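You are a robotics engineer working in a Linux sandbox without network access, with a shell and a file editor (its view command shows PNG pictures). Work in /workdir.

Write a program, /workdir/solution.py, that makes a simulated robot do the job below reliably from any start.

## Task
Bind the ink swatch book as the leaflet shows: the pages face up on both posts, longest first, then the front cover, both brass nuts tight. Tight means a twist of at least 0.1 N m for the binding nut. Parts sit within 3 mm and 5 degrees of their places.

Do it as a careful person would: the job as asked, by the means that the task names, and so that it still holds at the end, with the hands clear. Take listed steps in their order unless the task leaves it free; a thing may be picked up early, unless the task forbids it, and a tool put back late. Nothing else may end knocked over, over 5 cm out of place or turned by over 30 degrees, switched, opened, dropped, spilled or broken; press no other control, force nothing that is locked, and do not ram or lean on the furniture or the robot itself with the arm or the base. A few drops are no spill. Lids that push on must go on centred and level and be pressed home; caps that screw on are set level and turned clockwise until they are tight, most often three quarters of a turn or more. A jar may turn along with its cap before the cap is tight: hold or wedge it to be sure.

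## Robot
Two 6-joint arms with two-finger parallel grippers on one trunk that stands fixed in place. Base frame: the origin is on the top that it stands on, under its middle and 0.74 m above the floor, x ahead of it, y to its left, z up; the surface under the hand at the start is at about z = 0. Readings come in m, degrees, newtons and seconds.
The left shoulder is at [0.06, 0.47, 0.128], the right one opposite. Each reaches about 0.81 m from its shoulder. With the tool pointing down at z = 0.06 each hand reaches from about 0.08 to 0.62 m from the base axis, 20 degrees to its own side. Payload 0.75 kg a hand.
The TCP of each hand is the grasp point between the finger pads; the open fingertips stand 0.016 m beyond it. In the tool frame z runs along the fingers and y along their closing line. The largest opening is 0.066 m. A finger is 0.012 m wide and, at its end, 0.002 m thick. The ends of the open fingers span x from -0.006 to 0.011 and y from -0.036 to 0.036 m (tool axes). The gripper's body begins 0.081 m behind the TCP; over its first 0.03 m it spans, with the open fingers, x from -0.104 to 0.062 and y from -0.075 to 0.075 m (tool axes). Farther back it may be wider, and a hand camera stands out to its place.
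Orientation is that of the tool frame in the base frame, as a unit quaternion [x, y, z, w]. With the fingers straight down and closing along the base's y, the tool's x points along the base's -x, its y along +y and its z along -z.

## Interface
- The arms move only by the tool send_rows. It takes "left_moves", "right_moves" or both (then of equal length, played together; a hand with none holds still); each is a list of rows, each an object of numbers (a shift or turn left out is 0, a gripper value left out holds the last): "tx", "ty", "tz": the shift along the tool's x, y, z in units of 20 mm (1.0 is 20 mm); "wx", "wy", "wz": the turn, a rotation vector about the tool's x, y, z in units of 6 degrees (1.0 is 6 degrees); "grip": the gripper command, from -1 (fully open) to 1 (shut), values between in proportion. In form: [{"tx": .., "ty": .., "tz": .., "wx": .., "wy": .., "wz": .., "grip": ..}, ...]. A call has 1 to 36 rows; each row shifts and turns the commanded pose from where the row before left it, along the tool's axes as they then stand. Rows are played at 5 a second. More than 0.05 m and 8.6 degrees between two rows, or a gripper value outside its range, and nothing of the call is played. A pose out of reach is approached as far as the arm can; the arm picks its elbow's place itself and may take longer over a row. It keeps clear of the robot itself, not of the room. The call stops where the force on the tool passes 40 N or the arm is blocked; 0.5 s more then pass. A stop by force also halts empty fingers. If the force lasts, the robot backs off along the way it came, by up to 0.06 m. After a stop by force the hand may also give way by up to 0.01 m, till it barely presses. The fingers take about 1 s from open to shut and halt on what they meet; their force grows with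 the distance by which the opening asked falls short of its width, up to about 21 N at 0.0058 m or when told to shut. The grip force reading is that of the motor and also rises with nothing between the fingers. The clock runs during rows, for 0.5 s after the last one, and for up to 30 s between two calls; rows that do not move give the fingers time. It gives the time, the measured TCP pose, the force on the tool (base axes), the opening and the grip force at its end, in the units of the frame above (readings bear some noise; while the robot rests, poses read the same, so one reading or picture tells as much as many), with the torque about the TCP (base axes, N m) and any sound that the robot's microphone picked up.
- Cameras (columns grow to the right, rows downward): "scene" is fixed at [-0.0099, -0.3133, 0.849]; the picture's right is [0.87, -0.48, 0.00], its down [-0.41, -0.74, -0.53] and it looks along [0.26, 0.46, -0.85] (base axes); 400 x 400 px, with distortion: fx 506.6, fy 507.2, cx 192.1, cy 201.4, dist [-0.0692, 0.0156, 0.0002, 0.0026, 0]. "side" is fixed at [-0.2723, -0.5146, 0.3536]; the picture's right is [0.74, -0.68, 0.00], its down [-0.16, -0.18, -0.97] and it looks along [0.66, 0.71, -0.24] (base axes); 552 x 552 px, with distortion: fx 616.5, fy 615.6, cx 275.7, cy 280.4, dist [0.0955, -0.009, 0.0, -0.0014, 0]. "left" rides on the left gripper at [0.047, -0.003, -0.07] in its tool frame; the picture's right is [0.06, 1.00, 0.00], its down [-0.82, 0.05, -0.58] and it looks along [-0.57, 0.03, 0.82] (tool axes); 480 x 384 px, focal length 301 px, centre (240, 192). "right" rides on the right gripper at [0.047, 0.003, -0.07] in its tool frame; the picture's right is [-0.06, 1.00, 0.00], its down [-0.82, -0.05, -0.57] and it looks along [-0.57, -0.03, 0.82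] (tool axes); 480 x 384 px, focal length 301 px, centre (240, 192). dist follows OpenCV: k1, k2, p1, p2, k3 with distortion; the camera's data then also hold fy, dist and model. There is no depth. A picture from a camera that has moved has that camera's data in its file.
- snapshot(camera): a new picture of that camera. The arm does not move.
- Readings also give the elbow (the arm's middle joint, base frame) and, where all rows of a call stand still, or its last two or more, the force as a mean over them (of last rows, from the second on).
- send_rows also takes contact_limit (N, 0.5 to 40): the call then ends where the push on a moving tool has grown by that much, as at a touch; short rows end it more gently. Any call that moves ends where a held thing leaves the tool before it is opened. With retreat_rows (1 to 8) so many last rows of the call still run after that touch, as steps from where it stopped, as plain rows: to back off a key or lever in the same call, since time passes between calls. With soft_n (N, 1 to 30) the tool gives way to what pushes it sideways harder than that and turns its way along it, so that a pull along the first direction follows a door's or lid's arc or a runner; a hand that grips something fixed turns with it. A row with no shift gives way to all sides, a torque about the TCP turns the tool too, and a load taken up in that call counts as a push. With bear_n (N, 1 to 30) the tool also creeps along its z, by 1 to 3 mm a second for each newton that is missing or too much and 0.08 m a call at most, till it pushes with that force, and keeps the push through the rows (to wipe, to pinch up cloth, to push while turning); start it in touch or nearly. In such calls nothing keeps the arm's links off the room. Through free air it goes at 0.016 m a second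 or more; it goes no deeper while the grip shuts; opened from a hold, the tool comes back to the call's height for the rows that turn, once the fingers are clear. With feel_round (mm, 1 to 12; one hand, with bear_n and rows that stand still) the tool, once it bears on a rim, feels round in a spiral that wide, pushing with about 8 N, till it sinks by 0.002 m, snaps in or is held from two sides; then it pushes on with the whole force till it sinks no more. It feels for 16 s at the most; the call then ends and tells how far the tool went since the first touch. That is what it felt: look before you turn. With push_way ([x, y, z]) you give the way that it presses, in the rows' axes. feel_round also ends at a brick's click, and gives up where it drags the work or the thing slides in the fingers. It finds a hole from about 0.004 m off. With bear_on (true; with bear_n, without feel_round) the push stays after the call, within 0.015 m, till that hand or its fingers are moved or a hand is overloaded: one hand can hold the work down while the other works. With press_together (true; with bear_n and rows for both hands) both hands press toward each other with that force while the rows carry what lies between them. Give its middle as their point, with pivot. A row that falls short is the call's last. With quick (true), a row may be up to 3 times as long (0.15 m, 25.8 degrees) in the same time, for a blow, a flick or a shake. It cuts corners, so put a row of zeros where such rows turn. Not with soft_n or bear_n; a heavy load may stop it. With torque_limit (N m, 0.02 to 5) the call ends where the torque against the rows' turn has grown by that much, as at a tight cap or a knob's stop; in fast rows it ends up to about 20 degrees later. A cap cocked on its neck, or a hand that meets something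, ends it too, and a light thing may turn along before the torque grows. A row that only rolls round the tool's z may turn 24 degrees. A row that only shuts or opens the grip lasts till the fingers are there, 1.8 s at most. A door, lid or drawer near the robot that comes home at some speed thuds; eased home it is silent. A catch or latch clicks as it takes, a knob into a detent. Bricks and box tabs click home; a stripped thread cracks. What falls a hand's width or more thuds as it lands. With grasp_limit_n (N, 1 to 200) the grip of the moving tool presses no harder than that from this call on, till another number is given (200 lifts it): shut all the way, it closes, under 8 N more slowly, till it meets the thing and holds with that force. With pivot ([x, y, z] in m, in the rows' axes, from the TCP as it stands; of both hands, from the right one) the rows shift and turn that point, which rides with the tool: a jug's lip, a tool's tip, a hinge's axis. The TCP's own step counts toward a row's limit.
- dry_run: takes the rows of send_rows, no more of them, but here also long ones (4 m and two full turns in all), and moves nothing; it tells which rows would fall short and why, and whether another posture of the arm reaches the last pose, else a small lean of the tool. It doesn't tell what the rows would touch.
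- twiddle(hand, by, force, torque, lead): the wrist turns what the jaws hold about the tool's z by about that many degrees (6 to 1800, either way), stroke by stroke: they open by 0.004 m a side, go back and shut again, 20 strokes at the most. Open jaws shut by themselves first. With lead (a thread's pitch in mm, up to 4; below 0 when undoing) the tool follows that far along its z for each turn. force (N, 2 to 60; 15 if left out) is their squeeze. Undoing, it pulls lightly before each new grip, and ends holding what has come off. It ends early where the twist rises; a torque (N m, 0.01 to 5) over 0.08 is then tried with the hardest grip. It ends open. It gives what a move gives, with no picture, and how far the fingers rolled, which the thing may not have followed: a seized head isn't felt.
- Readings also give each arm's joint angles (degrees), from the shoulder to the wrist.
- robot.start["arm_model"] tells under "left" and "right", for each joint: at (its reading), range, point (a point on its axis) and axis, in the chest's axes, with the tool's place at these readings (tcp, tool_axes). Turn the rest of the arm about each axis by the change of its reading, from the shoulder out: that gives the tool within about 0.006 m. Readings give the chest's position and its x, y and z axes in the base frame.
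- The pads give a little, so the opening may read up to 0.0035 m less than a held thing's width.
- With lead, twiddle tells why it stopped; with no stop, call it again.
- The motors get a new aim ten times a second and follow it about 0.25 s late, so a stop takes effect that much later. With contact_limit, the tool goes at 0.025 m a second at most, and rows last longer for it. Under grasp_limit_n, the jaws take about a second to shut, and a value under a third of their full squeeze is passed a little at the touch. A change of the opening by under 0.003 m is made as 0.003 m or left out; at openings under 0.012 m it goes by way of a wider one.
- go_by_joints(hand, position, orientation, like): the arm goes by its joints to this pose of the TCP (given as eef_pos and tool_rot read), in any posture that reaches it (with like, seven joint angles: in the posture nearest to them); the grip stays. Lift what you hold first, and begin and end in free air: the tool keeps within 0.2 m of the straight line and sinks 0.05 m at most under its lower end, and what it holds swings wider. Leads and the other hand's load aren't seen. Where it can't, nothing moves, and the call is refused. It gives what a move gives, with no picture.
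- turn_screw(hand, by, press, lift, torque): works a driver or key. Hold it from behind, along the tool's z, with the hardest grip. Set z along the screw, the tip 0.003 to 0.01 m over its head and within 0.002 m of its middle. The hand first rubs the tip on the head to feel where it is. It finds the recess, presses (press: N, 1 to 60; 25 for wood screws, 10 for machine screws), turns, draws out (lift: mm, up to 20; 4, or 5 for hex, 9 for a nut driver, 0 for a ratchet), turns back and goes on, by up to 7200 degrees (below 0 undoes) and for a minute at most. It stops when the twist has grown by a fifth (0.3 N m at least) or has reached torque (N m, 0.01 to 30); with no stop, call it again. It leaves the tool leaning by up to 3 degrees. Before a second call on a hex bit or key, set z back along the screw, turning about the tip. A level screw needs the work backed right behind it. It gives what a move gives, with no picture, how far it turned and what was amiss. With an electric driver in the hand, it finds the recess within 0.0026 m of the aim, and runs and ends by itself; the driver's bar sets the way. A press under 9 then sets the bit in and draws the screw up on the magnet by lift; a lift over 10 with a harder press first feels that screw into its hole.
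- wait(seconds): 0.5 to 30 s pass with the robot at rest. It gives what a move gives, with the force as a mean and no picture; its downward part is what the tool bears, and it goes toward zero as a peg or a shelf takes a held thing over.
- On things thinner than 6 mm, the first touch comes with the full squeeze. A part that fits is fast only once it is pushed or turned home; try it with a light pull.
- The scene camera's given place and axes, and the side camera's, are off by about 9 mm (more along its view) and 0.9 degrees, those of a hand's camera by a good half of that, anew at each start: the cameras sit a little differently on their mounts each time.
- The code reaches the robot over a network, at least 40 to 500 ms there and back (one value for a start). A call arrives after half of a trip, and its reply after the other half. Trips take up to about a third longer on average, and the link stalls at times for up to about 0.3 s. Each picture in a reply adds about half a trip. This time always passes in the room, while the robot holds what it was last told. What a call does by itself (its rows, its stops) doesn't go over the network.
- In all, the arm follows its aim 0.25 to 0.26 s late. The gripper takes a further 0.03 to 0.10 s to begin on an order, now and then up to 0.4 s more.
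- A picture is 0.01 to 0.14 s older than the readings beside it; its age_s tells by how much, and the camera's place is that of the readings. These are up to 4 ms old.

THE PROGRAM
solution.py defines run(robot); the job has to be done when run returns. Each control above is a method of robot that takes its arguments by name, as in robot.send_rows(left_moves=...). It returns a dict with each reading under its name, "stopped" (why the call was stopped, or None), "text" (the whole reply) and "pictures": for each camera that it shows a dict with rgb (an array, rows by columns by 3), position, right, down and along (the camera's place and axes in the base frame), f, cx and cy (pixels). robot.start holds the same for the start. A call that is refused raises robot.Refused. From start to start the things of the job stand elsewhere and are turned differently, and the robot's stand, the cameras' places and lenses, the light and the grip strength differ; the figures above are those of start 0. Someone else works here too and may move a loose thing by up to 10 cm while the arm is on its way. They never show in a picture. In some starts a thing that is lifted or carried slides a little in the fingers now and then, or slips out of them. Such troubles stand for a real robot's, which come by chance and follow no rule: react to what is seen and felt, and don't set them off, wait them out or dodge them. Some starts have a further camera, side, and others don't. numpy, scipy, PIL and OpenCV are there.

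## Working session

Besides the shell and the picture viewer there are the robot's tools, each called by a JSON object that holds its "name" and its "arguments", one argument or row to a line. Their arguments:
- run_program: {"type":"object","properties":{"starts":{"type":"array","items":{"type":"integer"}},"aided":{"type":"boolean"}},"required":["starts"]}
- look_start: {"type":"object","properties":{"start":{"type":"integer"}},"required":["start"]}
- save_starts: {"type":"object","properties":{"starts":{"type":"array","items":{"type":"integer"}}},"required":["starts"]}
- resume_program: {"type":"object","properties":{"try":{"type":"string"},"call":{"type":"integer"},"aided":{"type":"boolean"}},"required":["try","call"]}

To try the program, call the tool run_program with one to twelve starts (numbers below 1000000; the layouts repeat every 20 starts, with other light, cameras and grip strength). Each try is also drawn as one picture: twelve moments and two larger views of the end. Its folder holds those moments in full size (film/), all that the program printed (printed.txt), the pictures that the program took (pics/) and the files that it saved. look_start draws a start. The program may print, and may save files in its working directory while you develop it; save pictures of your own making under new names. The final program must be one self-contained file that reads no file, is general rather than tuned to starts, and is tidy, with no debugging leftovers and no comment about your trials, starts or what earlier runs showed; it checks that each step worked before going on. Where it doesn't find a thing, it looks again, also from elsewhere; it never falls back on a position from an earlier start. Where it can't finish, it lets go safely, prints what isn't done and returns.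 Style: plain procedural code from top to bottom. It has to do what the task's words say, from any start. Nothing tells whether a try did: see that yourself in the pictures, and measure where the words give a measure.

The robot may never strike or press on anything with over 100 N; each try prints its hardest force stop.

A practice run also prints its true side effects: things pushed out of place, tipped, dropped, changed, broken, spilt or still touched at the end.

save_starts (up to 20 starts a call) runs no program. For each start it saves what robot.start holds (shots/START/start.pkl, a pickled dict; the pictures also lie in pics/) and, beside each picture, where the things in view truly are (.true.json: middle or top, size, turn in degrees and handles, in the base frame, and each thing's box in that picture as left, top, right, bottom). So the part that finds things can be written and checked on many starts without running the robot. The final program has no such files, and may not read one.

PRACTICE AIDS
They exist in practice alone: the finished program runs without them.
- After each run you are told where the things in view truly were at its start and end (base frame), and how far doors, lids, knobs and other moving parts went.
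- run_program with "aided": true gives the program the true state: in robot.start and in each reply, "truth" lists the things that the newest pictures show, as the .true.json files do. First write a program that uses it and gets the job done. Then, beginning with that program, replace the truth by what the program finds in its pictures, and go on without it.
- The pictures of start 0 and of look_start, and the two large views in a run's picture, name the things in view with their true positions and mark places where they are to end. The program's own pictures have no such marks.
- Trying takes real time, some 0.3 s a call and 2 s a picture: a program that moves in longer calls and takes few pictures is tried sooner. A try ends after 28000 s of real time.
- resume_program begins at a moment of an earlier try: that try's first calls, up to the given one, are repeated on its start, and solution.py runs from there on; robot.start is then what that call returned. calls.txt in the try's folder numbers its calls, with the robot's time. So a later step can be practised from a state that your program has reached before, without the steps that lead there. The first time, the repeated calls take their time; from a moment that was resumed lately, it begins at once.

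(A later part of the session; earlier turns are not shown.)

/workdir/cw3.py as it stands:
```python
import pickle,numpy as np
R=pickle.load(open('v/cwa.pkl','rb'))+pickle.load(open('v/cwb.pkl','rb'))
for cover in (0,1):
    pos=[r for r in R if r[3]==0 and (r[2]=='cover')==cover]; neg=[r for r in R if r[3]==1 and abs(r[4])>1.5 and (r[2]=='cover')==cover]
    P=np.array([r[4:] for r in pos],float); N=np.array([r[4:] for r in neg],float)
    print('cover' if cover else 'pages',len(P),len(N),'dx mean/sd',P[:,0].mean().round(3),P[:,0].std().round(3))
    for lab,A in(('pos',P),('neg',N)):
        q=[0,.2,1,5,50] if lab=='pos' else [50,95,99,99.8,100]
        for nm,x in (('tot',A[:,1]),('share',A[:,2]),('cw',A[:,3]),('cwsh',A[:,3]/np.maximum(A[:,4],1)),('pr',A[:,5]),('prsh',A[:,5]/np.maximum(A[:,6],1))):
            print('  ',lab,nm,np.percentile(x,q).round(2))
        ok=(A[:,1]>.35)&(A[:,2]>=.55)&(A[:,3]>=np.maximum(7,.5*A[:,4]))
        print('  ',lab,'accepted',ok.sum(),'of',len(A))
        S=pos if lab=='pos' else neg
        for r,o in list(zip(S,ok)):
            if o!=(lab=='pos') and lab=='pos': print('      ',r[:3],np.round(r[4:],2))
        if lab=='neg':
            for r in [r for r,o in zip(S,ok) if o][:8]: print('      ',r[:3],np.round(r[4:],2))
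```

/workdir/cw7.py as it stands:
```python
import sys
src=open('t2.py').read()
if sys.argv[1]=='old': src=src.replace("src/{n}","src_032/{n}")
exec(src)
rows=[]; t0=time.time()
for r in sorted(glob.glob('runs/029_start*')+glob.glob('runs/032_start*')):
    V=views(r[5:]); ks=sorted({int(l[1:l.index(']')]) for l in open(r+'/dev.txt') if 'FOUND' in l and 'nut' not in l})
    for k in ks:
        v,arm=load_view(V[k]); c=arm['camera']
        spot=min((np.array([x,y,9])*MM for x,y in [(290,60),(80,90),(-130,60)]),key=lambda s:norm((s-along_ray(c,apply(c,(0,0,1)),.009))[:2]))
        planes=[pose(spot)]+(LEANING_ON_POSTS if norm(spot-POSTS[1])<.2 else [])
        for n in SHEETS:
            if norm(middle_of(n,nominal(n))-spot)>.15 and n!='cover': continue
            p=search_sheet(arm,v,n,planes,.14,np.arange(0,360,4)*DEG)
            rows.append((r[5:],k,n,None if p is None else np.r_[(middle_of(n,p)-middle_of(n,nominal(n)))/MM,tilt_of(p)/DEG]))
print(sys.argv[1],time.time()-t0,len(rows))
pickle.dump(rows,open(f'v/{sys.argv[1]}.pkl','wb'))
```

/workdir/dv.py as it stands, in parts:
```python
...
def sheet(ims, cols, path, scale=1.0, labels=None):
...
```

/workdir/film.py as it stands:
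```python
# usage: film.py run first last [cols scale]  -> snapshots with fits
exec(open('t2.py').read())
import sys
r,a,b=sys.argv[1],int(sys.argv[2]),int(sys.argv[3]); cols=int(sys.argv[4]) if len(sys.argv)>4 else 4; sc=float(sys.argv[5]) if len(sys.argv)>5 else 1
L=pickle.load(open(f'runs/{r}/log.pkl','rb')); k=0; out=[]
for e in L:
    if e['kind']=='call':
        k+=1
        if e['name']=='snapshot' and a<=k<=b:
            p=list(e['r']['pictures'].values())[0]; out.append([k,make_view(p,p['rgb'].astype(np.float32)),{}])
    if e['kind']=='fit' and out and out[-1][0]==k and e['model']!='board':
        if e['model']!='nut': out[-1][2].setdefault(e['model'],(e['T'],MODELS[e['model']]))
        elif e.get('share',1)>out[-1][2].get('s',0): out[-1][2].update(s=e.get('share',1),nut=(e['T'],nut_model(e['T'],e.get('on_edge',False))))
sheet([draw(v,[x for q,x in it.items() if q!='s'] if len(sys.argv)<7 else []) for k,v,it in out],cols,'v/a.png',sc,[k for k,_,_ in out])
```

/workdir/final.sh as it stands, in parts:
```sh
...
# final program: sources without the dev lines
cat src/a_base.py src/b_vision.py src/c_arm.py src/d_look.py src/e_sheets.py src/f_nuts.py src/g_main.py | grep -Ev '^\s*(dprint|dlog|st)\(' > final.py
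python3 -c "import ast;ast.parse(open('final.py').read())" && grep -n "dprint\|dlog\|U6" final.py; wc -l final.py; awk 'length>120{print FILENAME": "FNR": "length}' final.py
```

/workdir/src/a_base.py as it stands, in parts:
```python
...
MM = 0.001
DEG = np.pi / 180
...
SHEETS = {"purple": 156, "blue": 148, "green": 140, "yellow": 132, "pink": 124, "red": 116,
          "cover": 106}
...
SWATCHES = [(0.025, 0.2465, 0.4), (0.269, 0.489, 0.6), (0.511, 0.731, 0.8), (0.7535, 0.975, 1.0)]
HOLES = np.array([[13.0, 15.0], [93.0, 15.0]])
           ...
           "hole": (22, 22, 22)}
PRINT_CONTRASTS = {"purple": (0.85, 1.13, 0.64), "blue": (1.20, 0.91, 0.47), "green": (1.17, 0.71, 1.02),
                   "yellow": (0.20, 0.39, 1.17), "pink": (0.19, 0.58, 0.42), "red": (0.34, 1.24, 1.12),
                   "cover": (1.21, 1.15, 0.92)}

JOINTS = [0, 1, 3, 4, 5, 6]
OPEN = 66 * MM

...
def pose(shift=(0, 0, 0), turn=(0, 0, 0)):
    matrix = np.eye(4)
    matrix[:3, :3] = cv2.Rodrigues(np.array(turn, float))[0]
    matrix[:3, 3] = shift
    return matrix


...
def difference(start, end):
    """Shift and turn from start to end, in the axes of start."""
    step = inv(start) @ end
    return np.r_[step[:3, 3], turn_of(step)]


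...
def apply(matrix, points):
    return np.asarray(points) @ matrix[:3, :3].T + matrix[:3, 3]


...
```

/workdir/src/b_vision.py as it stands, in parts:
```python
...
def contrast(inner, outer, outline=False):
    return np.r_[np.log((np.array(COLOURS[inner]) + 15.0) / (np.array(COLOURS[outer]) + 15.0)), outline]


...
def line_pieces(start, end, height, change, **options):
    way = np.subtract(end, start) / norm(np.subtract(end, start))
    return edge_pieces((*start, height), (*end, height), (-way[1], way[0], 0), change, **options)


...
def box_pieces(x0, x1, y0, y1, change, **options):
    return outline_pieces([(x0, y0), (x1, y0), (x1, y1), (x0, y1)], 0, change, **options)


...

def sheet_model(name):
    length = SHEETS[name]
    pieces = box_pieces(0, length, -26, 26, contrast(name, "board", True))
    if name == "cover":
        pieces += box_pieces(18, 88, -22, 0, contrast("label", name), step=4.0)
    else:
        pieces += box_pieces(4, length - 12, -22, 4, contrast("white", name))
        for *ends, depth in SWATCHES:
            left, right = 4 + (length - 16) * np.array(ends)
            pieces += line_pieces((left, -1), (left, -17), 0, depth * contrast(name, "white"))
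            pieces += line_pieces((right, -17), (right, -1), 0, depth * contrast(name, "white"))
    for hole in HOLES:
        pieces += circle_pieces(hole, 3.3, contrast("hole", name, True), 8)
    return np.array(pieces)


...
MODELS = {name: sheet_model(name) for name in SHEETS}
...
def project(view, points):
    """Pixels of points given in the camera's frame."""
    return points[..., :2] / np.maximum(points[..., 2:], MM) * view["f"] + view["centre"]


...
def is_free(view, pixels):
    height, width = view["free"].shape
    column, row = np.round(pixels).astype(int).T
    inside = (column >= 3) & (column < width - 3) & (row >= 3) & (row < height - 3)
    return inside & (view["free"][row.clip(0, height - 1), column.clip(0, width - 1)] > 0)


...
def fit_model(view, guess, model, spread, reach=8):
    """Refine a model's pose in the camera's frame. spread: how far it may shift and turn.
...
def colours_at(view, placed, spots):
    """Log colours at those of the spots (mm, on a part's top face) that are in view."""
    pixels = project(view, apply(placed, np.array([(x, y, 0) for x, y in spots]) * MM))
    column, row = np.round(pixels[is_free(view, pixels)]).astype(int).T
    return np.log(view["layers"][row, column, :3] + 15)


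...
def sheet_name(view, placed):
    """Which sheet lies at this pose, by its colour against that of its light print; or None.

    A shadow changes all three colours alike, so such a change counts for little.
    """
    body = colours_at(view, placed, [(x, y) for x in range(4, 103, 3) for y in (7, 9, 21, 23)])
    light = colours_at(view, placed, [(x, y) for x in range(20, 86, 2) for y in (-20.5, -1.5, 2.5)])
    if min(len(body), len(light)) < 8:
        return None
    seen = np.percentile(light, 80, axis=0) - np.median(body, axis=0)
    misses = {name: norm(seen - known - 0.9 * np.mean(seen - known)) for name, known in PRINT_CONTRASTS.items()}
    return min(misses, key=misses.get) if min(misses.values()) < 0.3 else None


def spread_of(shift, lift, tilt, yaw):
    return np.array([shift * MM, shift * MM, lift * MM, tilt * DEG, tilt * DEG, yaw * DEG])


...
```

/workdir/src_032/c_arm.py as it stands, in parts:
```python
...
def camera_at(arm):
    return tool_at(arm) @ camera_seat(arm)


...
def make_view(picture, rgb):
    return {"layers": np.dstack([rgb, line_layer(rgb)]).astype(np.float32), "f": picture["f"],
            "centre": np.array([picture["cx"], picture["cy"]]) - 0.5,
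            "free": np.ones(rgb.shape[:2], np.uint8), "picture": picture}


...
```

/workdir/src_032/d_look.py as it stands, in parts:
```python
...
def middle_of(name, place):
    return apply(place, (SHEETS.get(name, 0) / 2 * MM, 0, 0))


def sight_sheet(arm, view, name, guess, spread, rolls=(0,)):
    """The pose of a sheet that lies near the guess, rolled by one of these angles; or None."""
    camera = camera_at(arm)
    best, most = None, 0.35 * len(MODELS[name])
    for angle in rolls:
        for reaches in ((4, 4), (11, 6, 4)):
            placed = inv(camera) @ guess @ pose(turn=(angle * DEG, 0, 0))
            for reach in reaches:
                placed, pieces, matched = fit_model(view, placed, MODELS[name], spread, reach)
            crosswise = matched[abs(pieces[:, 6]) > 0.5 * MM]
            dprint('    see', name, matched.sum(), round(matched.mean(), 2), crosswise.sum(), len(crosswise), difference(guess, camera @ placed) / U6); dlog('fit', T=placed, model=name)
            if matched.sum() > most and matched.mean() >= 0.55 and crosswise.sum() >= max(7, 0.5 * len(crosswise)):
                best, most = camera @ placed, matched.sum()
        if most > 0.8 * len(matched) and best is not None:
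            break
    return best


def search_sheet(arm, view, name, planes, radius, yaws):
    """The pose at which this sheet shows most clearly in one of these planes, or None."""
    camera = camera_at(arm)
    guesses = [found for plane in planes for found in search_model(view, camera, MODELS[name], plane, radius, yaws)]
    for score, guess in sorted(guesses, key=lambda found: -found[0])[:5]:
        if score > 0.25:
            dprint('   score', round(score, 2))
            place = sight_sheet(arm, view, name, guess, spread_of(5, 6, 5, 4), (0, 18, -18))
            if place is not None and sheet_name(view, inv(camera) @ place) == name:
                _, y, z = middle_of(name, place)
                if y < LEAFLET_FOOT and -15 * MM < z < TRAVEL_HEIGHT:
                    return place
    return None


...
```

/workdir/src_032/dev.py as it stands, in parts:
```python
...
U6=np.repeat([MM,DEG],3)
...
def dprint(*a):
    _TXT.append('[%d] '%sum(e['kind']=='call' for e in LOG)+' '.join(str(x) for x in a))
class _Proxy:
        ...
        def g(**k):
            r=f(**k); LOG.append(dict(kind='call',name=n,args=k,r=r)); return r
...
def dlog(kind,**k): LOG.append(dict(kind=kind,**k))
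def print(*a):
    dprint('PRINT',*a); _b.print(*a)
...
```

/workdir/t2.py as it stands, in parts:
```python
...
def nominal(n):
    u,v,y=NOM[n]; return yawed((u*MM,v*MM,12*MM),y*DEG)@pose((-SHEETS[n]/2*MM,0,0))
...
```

View /workdir/v/a.png

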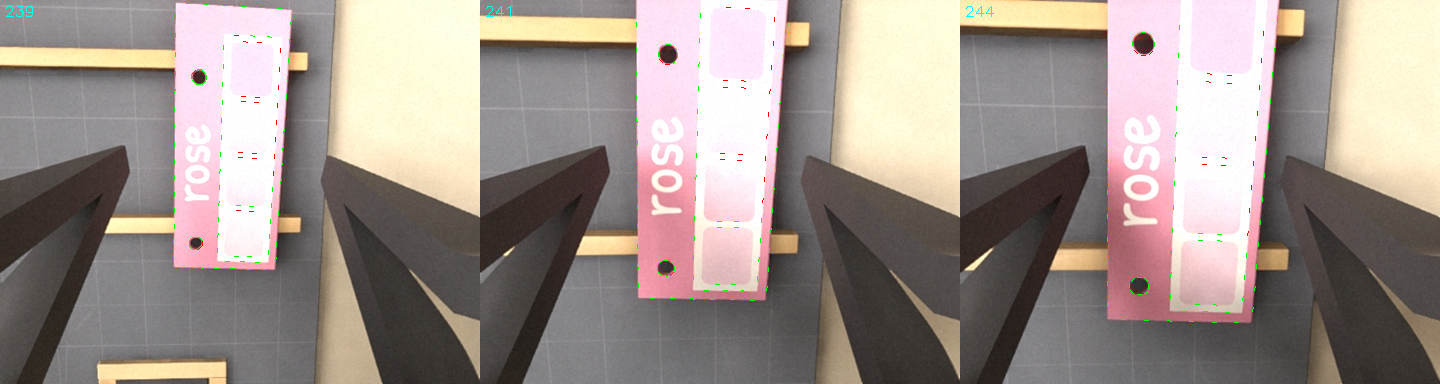

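```bash
cd /workdir && python3 - <<'E'
s=open('src_032/b_vision.py').read()
old=s[s.index('def sheet_model(name):'):s.index('    for hole in HOLES:')]
new='''def end_pieces(x0, x1, change, **options):
    """The two short sides of a field that is printed on a sheet."""
    return (line_pieces((x0, -1), (x0, -17), 0, change, **options)
            + line_pieces((x1, -17), (x1, -1), 0, change, **options))


def sheet_model(name):
    """A sheet's outline, print and holes. Pale swatches are left out: strong light washes them away."""
    length = SHEETS[name]
    pieces = box_pieces(0, length, -26, 26, contrast(name, "board", True))
    if name == "cover":
        change = contrast("label", name)
        pieces += box_pieces(18, 88, -22, 0, change) + end_pieces(18, 88, change, step=4.0)
    else:
        change = contrast("white", name)
        pieces += box_pieces(4, length - 12, -22, 4, change)
        for *ends, depth in SWATCHES:
            if depth * norm(change) > 0.45:
                pieces += end_pieces(*(4 + (length - 16) * np.array(ends)), -depth * change)
'''
open('src/b_vision.py','w').write(s.replace(old,new))
s=open('src_032/d_look.py').read()
old=s[s.index('def sight_sheet('):s.index('def search_sheet(')]
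new='''def is_sheet(name, pieces, matched):
    """Whether enough of a sheet matches: in all, across its length, and of the dark cover its label."""
    crosswise = matched[abs(pieces[:, 6]) > 0.5 * MM]
    printed = matched[pieces[:, 12] == 0]
    return (matched.mean() >= 0.55 and crosswise.sum() >= max(7, 0.5 * len(crosswise))
            and (name != "cover" or printed.sum() > 0.6 * len(printed)))


def sight_sheet(arm, view, name, guess, spread, rolls=(0,)):
    """The pose of a sheet that lies near the guess, rolled by one of these angles; or None."""
    camera = camera_at(arm)
    best, most = None, 0.33 * len(MODELS[name])
    for angle in rolls:
        for reaches in ((4, 4), (11, 6, 4)):
            placed = inv(camera) @ guess @ pose(turn=(angle * DEG, 0, 0))
            for reach in reaches:
                placed, pieces, matched = fit_model(view, placed, MODELS[name], spread, reach)
            dprint('    see', name, matched.sum(), round(matched.mean(), 2), matched[abs(pieces[:, 6]) > 0.5 * MM].sum(), (abs(pieces[:, 6]) > 0.5 * MM).sum(), difference(guess, camera @ placed) / U6); dlog('fit', T=placed, model=name)
            if matched.sum() > most and is_sheet(name, pieces, matched):
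                best, most = camera @ placed, matched.sum()
        if most > 0.8 * len(matched) and best is not None:
            break
    return best


'''
open('src/d_look.py','w').write(s.replace(old,new))
E
OMP_NUM_THREADS=1 python3 cw7.py new &
OMP_NUM_THREADS=1 python3 cw2.py 'runs/032_start*' v/cwb.pkl;  OMP_NUM_THREADS=1 python3 cw2.py 'runs/029_start*' v/cwa.pkl; wait
python3 cw3.py | grep -v " neg \(tot\|share\|cw\|pr\)"
cat > cw8.py <<'E'
import pickle,numpy as np
np.set_printoptions(precision=1,suppress=True)
A,B=[pickle.load(open(f'/workdir/v/{x}.pkl','rb')) for x in('old','new')]
for nm,R in(('old',A),('new',B)):
    F=np.array([r[3] for r in R if r[3] is not None]); g=np.linalg.norm(F[:,:2],axis=1)<15
    print(nm,len(F),'near nominal',g.sum(),'sd',F[g].std(0),'max tilt',F[g,3].max())
for a,b in zip(A,B):
    if (a[3] is None)!=(b[3] is None) or (b[3] is not None and (np.linalg.norm(b[3][:2])>6 or b[3][3]>6)): print(a[:3],a[3],b[3])
E
python3 cw8.py
```

```text
new 90.96590065956116 256
pages 2092 659 dx mean/sd 0.019 0.135
   pos tot [0.29 0.43 0.46 0.52 0.61]
   pos share [0.29 0.74 0.8  0.83 0.93]
   pos cw [ 7. 12. 14. 16. 28.]
   pos cwsh [0.2  0.67 0.74 0.8  0.91]
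   pos pr [ 0.    2.18  3.    3.   17.  ]
   pos prsh [0.   0.69 0.92 1.   1.  ]
   pos accepted 2088 of 2092
       ('029_start106', 137, 'blue') [-0.    0.48  0.69  7.   29.    0.   17.  ]
       ('029_start106', 141, 'blue') [ 0.21  0.29  0.29  9.   46.    2.   22.  ]
       ('032_start122', 249, 'green') [-0.    0.31  0.57 11.   25.    0.   13.  ]
       ('032_start122', 251, 'green') [ 0.    0.37  0.68  7.   25.    0.   13.  ]
   neg accepted 46 of 659
       ('029_start100', 42, 'purple') [-34.     0.48   0.82  15.    23.    12.    17.  ]
       ('029_start100', 48, 'purple') [-34.     0.49   0.83  15.    23.    12.    17.  ]
       ('029_start101', 36, 'purple') [-34.02   0.5    0.82  19.    23.    15.    17.  ]
       ('029_start101', 42, 'purple') [-34.     0.48   0.8   18.    23.    16.    17.  ]
       ('029_start101', 60, 'purple') [-34.03   0.49   0.83  20.    23.    16.    17.  ]
       ('029_start101', 276, 'red') [24.28  0.37  0.63 13.   25.   13.   13.  ]
       ('029_start103', 45, 'purple') [-34.02   0.53   0.84  16.    23.    12.    17.  ]
       ('029_start104', 78, 'purple') [33.92  0.52  0.77 11.   21.   10.   12.  ]
cover 327 106 dx mean/sd -0.02 0.04
   pos tot [0.44 0.45 0.46 0.5  0.59]
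   pos share [0.69 0.7  0.71 0.75 0.86]
   pos cw [ 9.    9.65 10.26 13.   19.  ]
   pos cwsh [0.53 0.56 0.59 0.72 0.88]
   pos pr [ 5.  5.  5.  5. 10.]
   pos prsh [0.71 0.9  1.   1.   1.  ]
   pos accepted 327 of 327
   neg accepted 0 of 106
old 201 near nominal 193 sd [0.8 0.9 1.3 1.6] max tilt 20.419944940904628
new 195 near nominal 194 sd [0.8 0.8 1.2 0.7] max tilt 4.271545396748672
('029_start104', 21, 'cover') [205.9 -47.2 -14.2  10.9] None
('029_start107', 21, 'cover') [209.8 -47.6 -11.1   1.1] None
('032_start112', 21, 'cover') [205.5 -47.7 -13.7  10.2] None
('032_start113', 111, 'cover') [-220.9 -121.4    1.4    6.5] None
('032_start115', 21, 'pink') [-15.8  97.3   0.6   2.6] [-15.8  97.3   0.6   2.6]
('032_start119', 77, 'blue') [0.4 4.3 1.  0.8] None
('032_start122', 22, 'cover') [205.4 -46.6 -14.9  10.1] None
```

```bash
cd /workdir && grep -n "FOUND\|=====" runs/032_start115/dev.txt | cut -c1-110 | head -20; python3 film.py 032_start115 19 54 4 .8 raw; ls *.py | tr '\n' ' '
```

```text
196:[19] FOUND cover [ 29.38 160.35  10.25] -0.08901317048621209 0.6568920970345555
238:[21] FOUND green [227.1  156.06  13.49] 1.173464499629549 0.349819438761678
254:[21] FOUND pink [219.2   57.22  13.12] 1.9560389346762939 2.5697700129132164
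306:[23] FOUND blue [-207.06  -34.29   12.4 ] -3.1058165790167247 0.567400808378652
310:[23] FOUND yellow [-198.94  153.52   13.16] 3.1121223341775064 0.40966702205114336
314:[23] FOUND red [-190.96   60.57   12.04] -1.0323447096208265 0.3865280776099457
456:[50] FOUND purple [219.83  57.31  10.24] 2.4530378009391387 2.6073984823133016
457:[50] ===== purple right 0 24
534:[96] ===== blue left 0 25
627:[152] ===== green right 0 25
698:[197] ===== yellow left 0 25
750:[232] ===== pink right 0 26
754:[238] FOUND pink [234.72 -35.03  12.79] -1.485477533536946 1.8397010857814886
755:[238] ===== pink right 0 24
817:[277] ===== red left 0 25
890:[322] ===== cover left 0 26
959:[358] FOUND nut [37.03 84.51  8.43] 7.957525393431948e-05 0.14618357360991205
960:[358] ===== nut left 0 0
1031:[443] FOUND nut [128.33  85.     9.2 ] -0.014525031344804972 0.11166958383030916
1032:[443] ===== nut left 0 0
build.py c1.py c10.py c11.py c12.py c13.py c2.py c20.py c21.py c22.py c23.py c24.py c25.py c26.py c27.py c3.py c30.py c31.py c32.py c33.py c34.py c35.py c36.py c37.py c38.py c39.py c4.py c40.py c41.py c42.py c43.py c44.py c45.py c46.py c5.py c50.py c51.py c52.py c53.py c54.py c55.py c6.py c7.py c8.py c9.py cw.py cw2.py cw3.py cw4.py cw5.py cw6.py cw7.py cw8.py dv.py exp_cal.py exp_ctl.py exp_drop.py exp_drop2.py exp_dry.py exp_main.py exp_nut.py exp_nut2.py exp_pick.py exp_res.py exp_state.py exp_step.py exp_survey.py exp_tip.py film.py final.py fit0.py g1.py g2.py g3.py g4.py g5.py geo0.py good_029.py good_032.py keep_021.py kin0.py mkstate.py n1.py n2.py rect.py replay.py solution.py sumr.py t1.py t2.py 
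```

View /workdir/v/a.png

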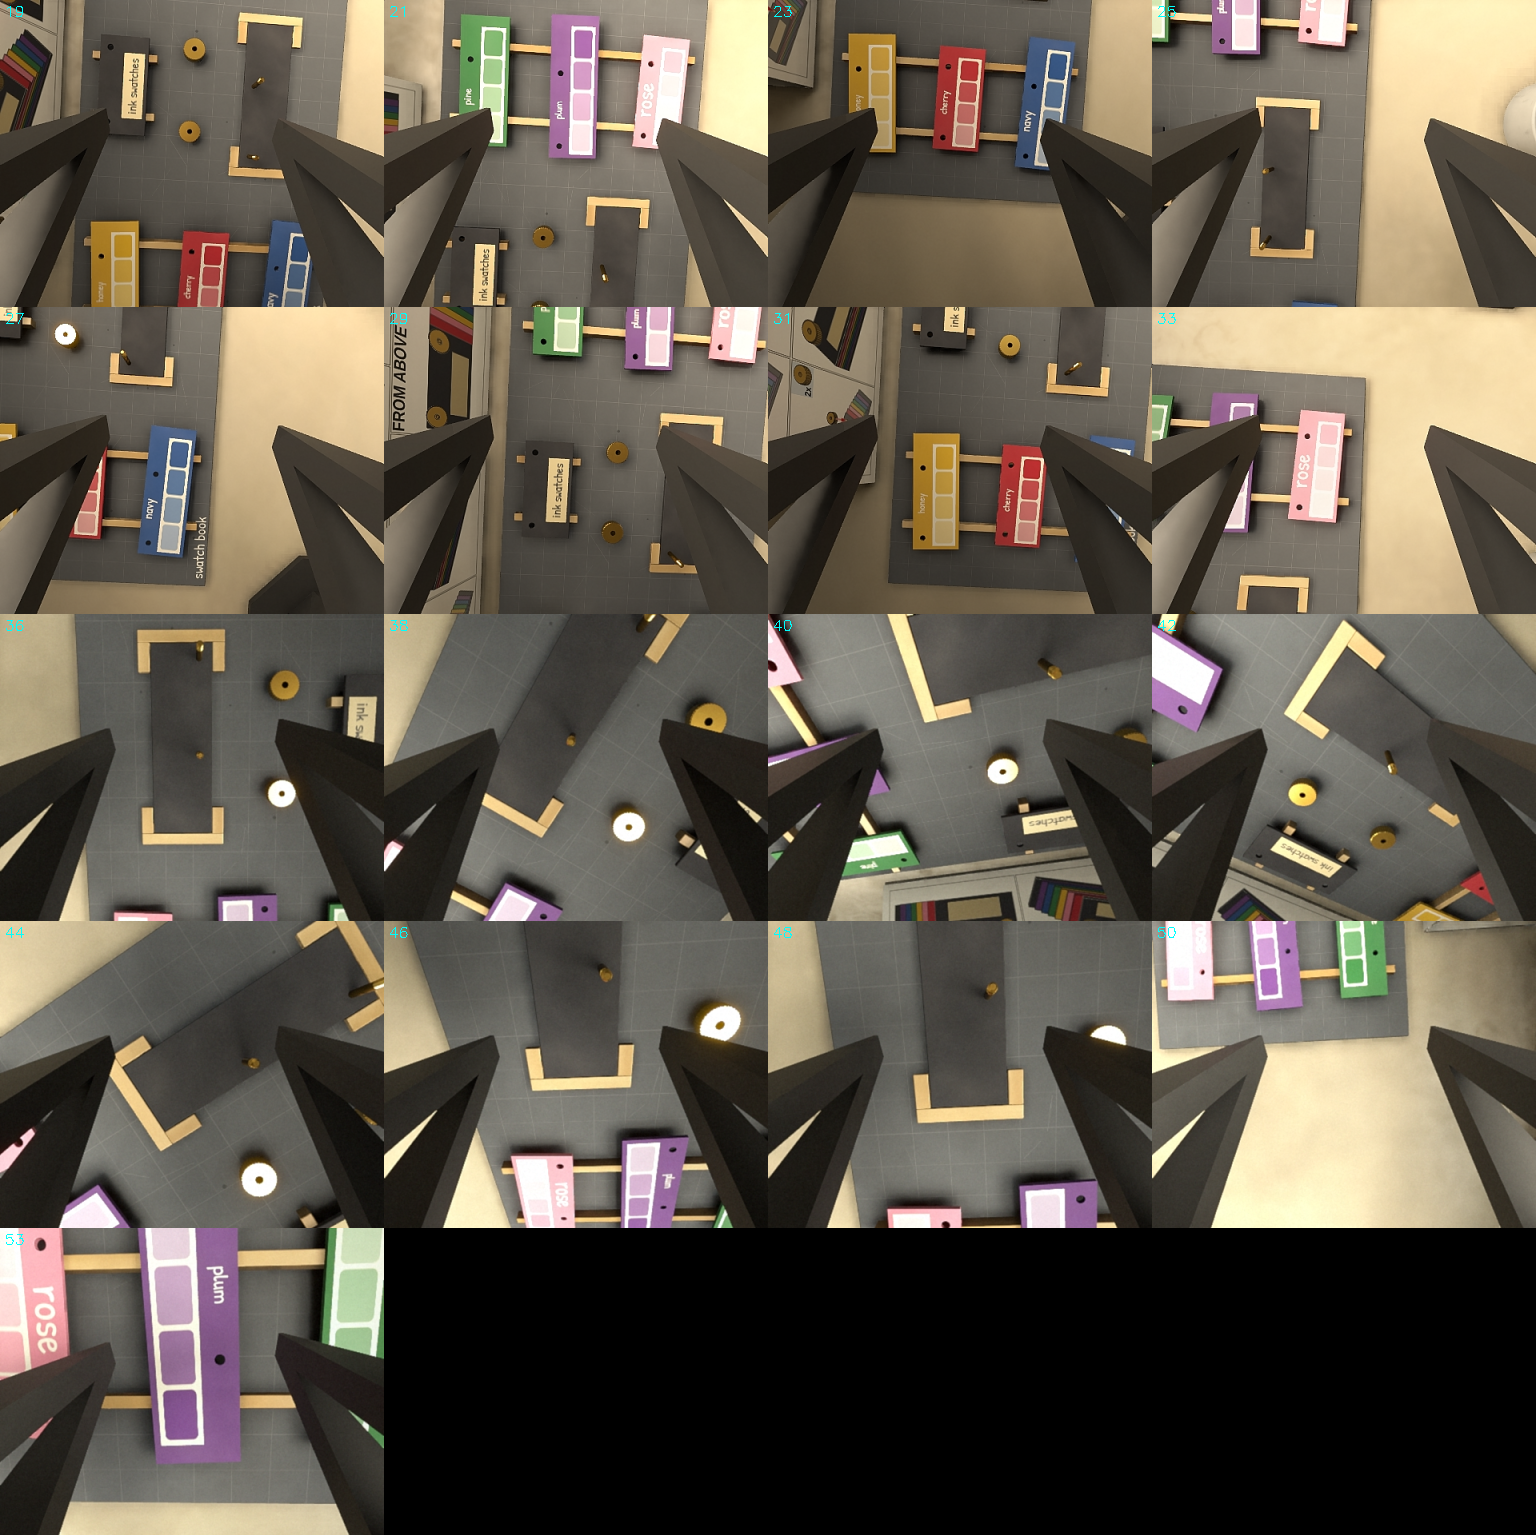

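```bash
cd /workdir && cat > nm1.py <<'E'
exec(open('t2.py').read())
import sys,re
rows=[]
for r in sorted(sum((glob.glob(g) for g in sys.argv[2:]),[])):
    if not os.path.exists(r+'/log.pkl'): continue
    L=pickle.load(open(r+'/log.pkl','rb')); k=0
    for e in L:
        if e['kind']=='call':
            k+=1
            if e['name']=='snapshot': p=list(e['r']['pictures'].values())[0]
        if e['kind']=='view':
            cam=e['camera']
            if cam[2,3]<.12: continue
            v=None
            for n in SHEETS:
                T=inv(cam)@nominal(n)
                M=MODELS[n]; px=apply(T,M[:,:3]); 
                if px[:,2].min()<.03: continue
                if v is None: v=make_view(p,p['rgb'].astype(np.float32)); v['free']=e['free']
                if is_free(v,project(v,px)).mean()<.5: continue
                for reach in (11,6,4): T,pc,m=fit_model(v,T,M,spread_of(5,6,5,4),reach)
                if m.sum()<.4*len(M) or m.mean()<.72 or not is_sheet(n,pc,m) or norm(middle_of(n,cam@T)-middle_of(n,nominal(n)))>.008: continue
                body = colours_at(v, T, [(x, y) for x in range(4, 103, 3) for y in (7, 9, 21, 23)])
                light = colours_at(v, T, [(x, y) for x in range(20, 86, 2) for y in (-20.5, -1.5, 2.5)])
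                board = colours_at(v, T, [(x, y) for x in range(0, 110, 3) for y in (-42,-38,38,42)])
                if min(len(body),len(light))<8: continue
                geo={}
                for o in SHEETS:
                    best=(0,0)
                    for sh in {0,SHEETS[n]-SHEETS[o]}:
                        G=T@pose((sh*MM,0,0))
                        for reach in (4,4): G,pc2,m2=fit_model(v,G,MODELS[o],spread_of(5,6,5,4),reach)
                        cw=m2[abs(pc2[:,6])>.5*MM]
                        if m2.sum()>.33*len(MODELS[o]) and is_sheet(o,pc2,m2): best=max(best,(cw.mean(),m2.mean()))
                    geo[o]=best
                rows.append(dict(r=r[5:],k=k,n=n,z=cam[2,3],body=np.median(body,0),light=np.percentile(light,80,axis=0),board=np.median(board,0) if len(board)>8 else None,geo=geo))
pickle.dump(rows,open(sys.argv[1],'wb'))
E
time (OMP_NUM_THREADS=1 python3 nm1.py v/nma.pkl 'runs/029_start*' 'runs/02[0-3]_start*' & OMP_NUM_THREADS=1 python3 nm1.py v/nmb.pkl 'runs/032_start*' 'runs/02[4-6]_start*'; wait)
cat > nm2.py <<'E'
exec(open('t2.py').read())
R=pickle.load(open('v/nma.pkl','rb'))+pickle.load(open('v/nmb.pkl','rb'))
print(len(R),len({r['r'].split('_')[1] for r in R}))
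def miss(seen,K): return {n:norm(seen-k-.9*np.mean(seen-k)) for n,k in K.items()}
for r in R: r['m']=miss(r['light']-r['body'],PRINT_CONTRASTS)
mg=lambda r,key='m': min(v for o,v in r[key].items() if o!=r['n'])-r[key][r['n']]
if __name__=='__main__':
  for r in sorted(R,key=mg)[:14]:
    o=min((o for o in SHEETS if o!=r['n']),key=r['m'].get)
    print(r['r'],r['k'],r['n'],round(r['z'],2),round(r['m'][r['n']],2),o,round(r['m'][o],2),np.round(np.exp(r['light'])-15),np.round(np.exp(r['body'])-15),np.round(r['geo'][r['n']],2),np.round(r['geo'][o],2))
  print('own miss',np.percentile([r['m'][r['n']] for r in R],[50,95,99,100]))
  g=np.array([r['geo'][r['n']][0]-max(v[0] for o,v in r['geo'].items() if o!=r['n']) for r in R]); print('geo margin',np.percentile(g,[0,.5,1,5,25,50]))
E
python3 nm2.py
```

```text
1663 43
032_start115 21 purple 0.28 0.18 pink 0.15 [255. 254. 255.] [169. 112. 163.] [0.93 0.98] [0.7 0.9]
032_start118 23 purple 0.28 0.18 pink 0.18 [255. 254. 245.] [158.  97. 146.] [0.67 0.85] [0 0]
029_start101 24 purple 0.16 0.16 pink 0.19 [255. 253. 246.] [162. 105. 157.] [0.94 0.97] [0.6  0.86]
029_start103 21 purple 0.28 0.15 pink 0.19 [255. 255. 255.] [168. 115. 172.] [0.74 0.89] [0.6  0.86]
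032_start118 36 purple 0.15 0.15 pink 0.19 [255. 255. 255.] [149.  97. 150.] [1. 1.] [0.64 0.87]
029_start101 21 purple 0.28 0.15 pink 0.2 [252. 237. 236.] [170. 110. 165.] [0.78 0.91] [0.6  0.86]
032_start115 50 purple 0.28 0.15 pink 0.2 [255. 254. 255.] [177. 122. 184.] [0.68 0.86] [0.6  0.87]
032_start115 55 purple 0.12 0.14 pink 0.2 [255. 255. 255.] [143.  97. 147.] [0.93 0.98] [0 0]
032_start115 46 purple 0.15 0.14 pink 0.2 [255. 255. 255.] [151. 105. 157.] [0.89 0.93] [0.63 0.84]
032_start120 149 pink 0.15 0.21 cover 0.28 [255. 255. 255.] [255. 224. 253.] [0.8  0.76] [0 0]
032_start112 34 purple 0.16 0.14 pink 0.21 [255. 248. 250.] [155.  98. 156.] [0.94 0.96] [0.63 0.86]
032_start115 50 pink 0.28 0.23 cover 0.3 [255. 255. 255.] [255. 234. 241.] [0.73 0.75] [0 0]
032_start112 21 pink 0.27 0.22 cover 0.3 [255. 255. 255.] [255. 229. 244.] [0.96 0.96] [0 0]
032_start112 41 purple 0.13 0.14 pink 0.22 [254. 249. 246.] [147.  92. 147.] [1. 1.] [0 0]
own miss [0.03 0.11 0.16 0.23]
geo margin [-0.27 -0.08 -0.04  0.01  0.16  0.29]
real	5m27.645s
user	9m20.698s
sys	0m2.455s
```

```bash
cd /workdir && cat > nm3.py <<'E'
exec(open('t2.py').read())
R=pickle.load(open('v/nma.pkl','rb'))+pickle.load(open('v/nmb.pkl','rb'))
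print('no board',sum(r['board'] is None for r in R))
R=[r for r in R if r['board'] is not None]
wb=np.array([r['light']-r['board'] for r in R if r['n']!='cover' and np.exp(r['light']).max()-15<235]); print('white-board',np.median(wb,0),(wb-wb.mean(1,keepdims=True)).std(0))
def ev(lab,f,w=.9,show=5,fit=lambda r:True):
    K={n:np.median([f(r) for r in R if r['n']==n and fit(r)],0) for n in SHEETS}
    out=[]
    for r in R:
        s=f(r); m={n:norm(s-k-w*np.mean(s-k)) for n,k in K.items()}
        o=min((o for o in SHEETS if o!=r['n']),key=m.get); out.append((m[o]-m[r['n']],m[r['n']],r['r'],r['k'],r['n'],o))
    out.sort(); print(lab,w,'margin',np.percentile([o[0] for o in out],[0,.2,1,5,50]),'own',np.percentile([o[1] for o in out],[50,95,99,100]))
    for o in out[:show]: print('     ',np.round(o[:2],2),*o[2:])
    return K
ev('print',lambda r:r['light']-r['body'],show=0)
for w in (.9,.8,.7): K=ev('board',lambda r:r['body']-r['board'],w)
print({k:v.round(2).tolist() for k,v in K.items()})
for w in (1,.9,.8,.7): K=ev('raw',lambda r:r['body'],w,3)
for w in (.9,.8): K=ev('mean',lambda r:r['body']-.5*r['board']-.5*r['light'],w)
E
python3 nm3.py
```

```text
no board 0
white-board [0.98 0.95 0.89] [0.02 0.01 0.02]
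print 0.9 margin [0.03 0.08 0.14 0.22 0.33] own [0.02 0.08 0.15 0.23]
board 0.9 margin [-0.12 -0.07  0.02  0.14  0.32] own [0.02 0.15 0.18 0.26]
      [-0.12  0.26] 032_start115 50 pink cover
      [-0.11  0.25] 032_start112 21 pink cover
      [-0.07  0.22] 032_start115 21 pink cover
      [-0.07  0.21] 029_start101 21 pink cover
      [-0.07  0.22] 029_start103 21 pink cover
board 0.8 margin [0.01 0.06 0.12 0.18 0.33] own [0.02 0.16 0.2  0.26]
      [0.01 0.25] 032_start112 21 pink cover
      [0.02 0.26] 032_start115 50 pink purple
      [0.05 0.22] 032_start115 21 pink purple
      [0.06 0.22] 029_start103 21 pink purple
      [0.06 0.21] 032_start118 229 pink purple
board 0.7 margin [0.04 0.08 0.1  0.23 0.37] own [0.03 0.17 0.24 0.38]
      [0.04 0.26] 032_start112 21 pink purple
      [0.04 0.26] 032_start115 50 pink purple
      [0.07 0.23] 032_start115 21 pink purple
      [0.08 0.22] 029_start103 21 pink purple
      [0.08 0.3 ] 024_start1 136 green cover
{'purple': [0.25, -0.07000000029802322, 0.36000001430511475], 'blue': [-0.2199999988079071, 0.05999999865889549, 0.4399999976158142], 'green': [-0.07999999821186066, 0.36000001430511475, -0.05000000074505806], 'yellow': [0.8299999833106995, 0.6100000143051147, -0.2800000011920929], 'pink': [0.800000011920929, 0.4300000071525574, 0.5199999809265137], 'red': [0.6600000262260437, -0.2800000011920929, -0.20999999344348907], 'cover': [-0.2800000011920929, -0.30000001192092896, -0.2800000011920929]}
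raw 1 margin [-0.2  -0.11 -0.01  0.13  0.31] own [0.03 0.1  0.14 0.23]
      [-0.2   0.23] 032_start115 50 pink cover
      [-0.18  0.22] 032_start112 21 pink cover
      [-0.15  0.23] 032_start120 149 pink cover
raw 0.9 margin [0.02 0.06 0.1  0.2  0.31] own [0.04 0.11 0.15 0.24]
      [0.02 0.23] 032_start115 50 pink cover
      [0.02 0.23] 032_start112 21 pink cover
      [0.02 0.24] 032_start120 149 pink cover
raw 0.8 margin [0.04 0.09 0.14 0.21 0.35] own [0.06 0.14 0.19 0.25]
      [0.04 0.22] 024_start12 42 purple cover
      [0.06 0.22] 025_start12 42 purple cover
      [0.08 0.19] 024_start12 40 purple cover
raw 0.7 margin [-0.03  0.04  0.09  0.19  0.38] own [0.08 0.19 0.25 0.36]
      [-0.03  0.3 ] 024_start12 42 purple cover
      [-0.02  0.3 ] 025_start12 42 purple cover
      [0.01 0.36] 029_start106 166 green cover
mean 0.9 margin [-0.03  0.04  0.13  0.21  0.33] own [0.02 0.08 0.13 0.22]
      [-0.03  0.22] 032_start115 50 pink cover
      [-0.02  0.21] 032_start112 21 pink cover
      [0.04 0.17] 029_start101 21 pink cover
      [0.04 0.17] 032_start120 149 pink cover
      [0.05 0.17] 029_start101 73 pink cover
mean 0.8 margin [0.11 0.15 0.19 0.23 0.34] own [0.02 0.08 0.13 0.22]
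      [0.11 0.21] 032_start112 21 pink purple
      [0.11 0.22] 032_start115 50 pink purple
      [0.14 0.17] 032_start120 149 pink purple
      [0.15 0.16] 032_start120 88 pink purple
      [0.16 0.17] 029_start101 21 pink purple
```

```bash
cd /workdir && sed -i '/^ev(.print/,$d' nm3.py && cat >> nm3.py <<'E'
for a in (.3,.5,.7):
  for w in (.85,.8,.7):
    K=ev('a=%.1f'%a,lambda r:r['body']-a*r['light'],w,1)
L=np.array([r['light'] for r in R if r['n']!='cover' and np.exp(r['light']).max()-15<235]); H=L-L.mean(1,keepdims=True); print('cast',np.percentile(H,[0,1,50,99,100],axis=0))
E
python3 nm3.py
```

```text
no board 0
white-board [0.98 0.95 0.89] [0.02 0.01 0.02]
a=0.3 0.85 margin [0.08 0.11 0.14 0.23 0.33] own [0.04 0.1  0.14 0.23]
      [0.08 0.23] 032_start120 149 pink purple
a=0.3 0.8 margin [0.08 0.11 0.17 0.22 0.34] own [0.05 0.12 0.16 0.24]
      [0.08 0.15] 032_start115 21 purple pink
a=0.3 0.7 margin [0.05 0.06 0.13 0.22 0.38] own [0.06 0.15 0.2  0.28]
      [0.05 0.23] 024_start12 42 purple cover
a=0.5 0.85 margin [0.08 0.11 0.16 0.23 0.33] own [0.03 0.09 0.14 0.23]
      [0.08 0.14] 032_start115 21 purple pink
a=0.5 0.8 margin [0.07 0.11 0.17 0.23 0.34] own [0.04 0.1  0.15 0.24]
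      [0.07 0.15] 032_start115 21 purple pink
a=0.5 0.7 margin [0.05 0.08 0.15 0.24 0.36] own [0.05 0.13 0.18 0.26]
      [0.05 0.19] 032_start115 21 purple pink
a=0.7 0.85 margin [0.06 0.11 0.16 0.23 0.34] own [0.03 0.08 0.15 0.23]
      [0.06 0.15] 032_start115 21 purple pink
a=0.7 0.8 margin [0.05 0.1  0.18 0.23 0.34] own [0.03 0.09 0.15 0.23]
      [0.05 0.16] 032_start115 21 purple pink
a=0.7 0.7 margin [0.04 0.07 0.16 0.25 0.36] own [0.04 0.12 0.18 0.25]
      [0.04 0.19] 032_start115 21 purple pink
cast [[-0.04 -0.04 -0.19]
 [-0.01 -0.01 -0.17]
 [ 0.06  0.01 -0.08]
 [ 0.17  0.03 -0.  ]
 [ 0.17  0.04  0.02]]
```

```bash
cd /workdir && sed -i '/^for a in (.3/,$d' nm3.py && cat >> nm3.py <<'E'
from scipy.optimize import minimize
N=list(SHEETS); X=np.array([r['body']-.5*r['light'] for r in R],float); y=np.array([N.index(r['n']) for r in R])
def M(K,X,w): D=X[:,None]-K[None]; return norm(D-w*D.mean(2,keepdims=True),axis=2)
def marg(K,X,y,w):
    m=M(K,X,w); own=m[np.arange(len(y)),y].copy(); m[np.arange(len(y)),y]=9; return m.min(1)-own,own
for w in (.85,.8):
    K0=np.array([np.median(X[y==i],0) for i in range(7)])
    def cost(k):
        g,o=marg(k.reshape(7,3),X,y,w); return (np.maximum(.24-g,0)**3).sum()*30+(np.maximum(o-.15,0)**3).sum()*30+((k-K0.ravel())**2).sum()
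    K=minimize(cost,K0.ravel()).x.reshape(7,3).round(2)
    g,o=marg(K,X,y,w); print(w,'margin',np.percentile(g,[0,.2,1,5,50]),'own',np.percentile(o,[50,95,99,100])); print(dict(zip(N,map(tuple,K.tolist())))); print(abs(K-K0).max())
    print([(N[i],round(g[y==i].min(),2),round(o[y==i].max(),2)) for i in range(7)])
E
python3 nm3.py
```

```text
no board 0
white-board [0.98 0.95 0.89] [0.02 0.01 0.02]
0.85 margin [0.11 0.15 0.18 0.23 0.31] own [0.06 0.12 0.15 0.21]
{'purple': (2.09, 1.7, 2.23), 'blue': (1.48, 1.75, 2.14), 'green': (1.65, 2.07, 1.7), 'yellow': (2.47, 2.25, 1.41), 'pink': (2.74, 2.47, 2.44), 'red': (2.31, 1.38, 1.47), 'cover': (1.41, 1.5, 1.55)}
0.11837384223938008
[('purple', np.float64(0.11), np.float64(0.17)), ('blue', np.float64(0.22), np.float64(0.1)), ('green', np.float64(0.2), np.float64(0.13)), ('yellow', np.float64(0.32), np.float64(0.17)), ('pink', np.float64(0.14), np.float64(0.21)), ('red', np.float64(0.34), np.float64(0.11)), ('cover', np.float64(0.17), np.float64(0.14))]
0.8 margin [0.11 0.16 0.18 0.23 0.3 ] own [0.06 0.12 0.16 0.24]
{'purple': (2.1, 1.72, 2.24), 'blue': (1.49, 1.75, 2.13), 'green': (1.62, 2.04, 1.67), 'yellow': (2.47, 2.25, 1.41), 'pink': (2.73, 2.44, 2.41), 'red': (2.31, 1.38, 1.47), 'cover': (1.41, 1.53, 1.59)}
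0.08837384223937983
[('purple', np.float64(0.11), np.float64(0.17)), ('blue', np.float64(0.22), np.float64(0.11)), ('green', np.float64(0.18), np.float64(0.15)), ('yellow', np.float64(0.32), np.float64(0.17)), ('pink', np.float64(0.15), np.float64(0.24)), ('red', np.float64(0.36), np.float64(0.12)), ('cover', np.float64(0.18), np.float64(0.17))]
```

```bash
cd /workdir && python3 - <<'E'
s=open('src/a_base.py').read()
i=s.index('PRINT_CONTRASTS = '); j=s.index('\nJOINTS = ')
s=s[:i]+'''# Each sheet's log colour, less half that of its light print.
SHADES = {"purple": (2.09, 1.70, 2.23), "blue": (1.48, 1.75, 2.14), "green": (1.65, 2.07, 1.70),
          "yellow": (2.47, 2.25, 1.41), "pink": (2.74, 2.47, 2.44), "red": (2.31, 1.38, 1.47),
          "cover": (1.41, 1.50, 1.55)}
'''+s[j:]
open('src/a_base.py','w').write(s)
s=open('src/b_vision.py').read()
old=s[s.index('    """Which sheet lies at this pose'):s.index('    body = colours_at')]
s=s.replace(old,'''    """Which sheet lies at this pose, by its colour; or None.

    Its print shows the cast of the light, but may be burnt out, so it counts by half.
    A shadow changes all three colours alike, so such a change counts for little.
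    """
''')
old=s[s.index('    seen = np.percentile(light'):s.index('    return min(misses, key=misses.get)')]
s=s.replace(old,'''    seen = np.median(body, axis=0) - 0.5 * np.percentile(light, 80, axis=0)
    misses = {name: norm(seen - known - 0.85 * np.mean(seen - known)) for name, known in SHADES.items()}
''')
open('src/b_vision.py','w').write(s)
E
grep -n "PRINT_CONTRASTS" src/*.py; OMP_NUM_THREADS=1 python3 cw7.py new; python3 cw8.py; ./final.sh; ./b.sh
```

```text
new 87.67355132102966 256
old 201 near nominal 193 sd [0.8 0.9 1.3 1.6] max tilt 20.419944940904628
new 196 near nominal 196 sd [0.8 0.8 1.2 0.7] max tilt 4.271545396748672
('029_start104', 21, 'cover') [205.9 -47.2 -14.2  10.9] None
('029_start107', 21, 'cover') [209.8 -47.6 -11.1   1.1] None
('032_start112', 21, 'cover') [205.5 -47.7 -13.7  10.2] None
('032_start113', 111, 'cover') [-220.9 -121.4    1.4    6.5] None
('032_start115', 21, 'purple') None [ 0.2 -0.2  0.7  0.7]
('032_start119', 77, 'blue') [0.4 4.3 1.  0.8] None
('032_start122', 22, 'cover') [205.4 -46.6 -14.9  10.1] None
1423 final.py
```

```bash
cd /workdir && grep "FOUND\|=====" runs/032_start119/dev.txt | cut -c1-110 | head -12; python3 film.py 032_start119 74 86 3 1
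```

```text
[21] FOUND cover [ 28.81 158.83  16.06] 0.3391650244637204 2.2261276214489505
[23] FOUND purple [219.07  57.21  13.48] 2.0396601297767214 1.0305529049384905
[23] FOUND green [226.8  155.72  14.02] 1.3591244739862627 0.7491495710117128
[23] FOUND pink [235.31 -34.95  14.36] -2.289791156165518 1.1526834593842328
[23] ===== purple left 0 25
[77] FOUND blue [-58.66 -37.74  13.04] 176.87600428328864 0.8469093186981523
[77] FOUND yellow [-198.45  152.84   16.71] 3.4927563694405785 1.6683133767612917
[77] FOUND red [-190.59   61.13   14.14] -1.110327228707199 1.4472462390047922
[77] ===== blue left 0 25
[84] FOUND blue [-205.77  -33.8    11.77] -2.9114275584002276 1.112546569974566
[84] ===== blue left 0 11
[123] ===== green right 0 26
```

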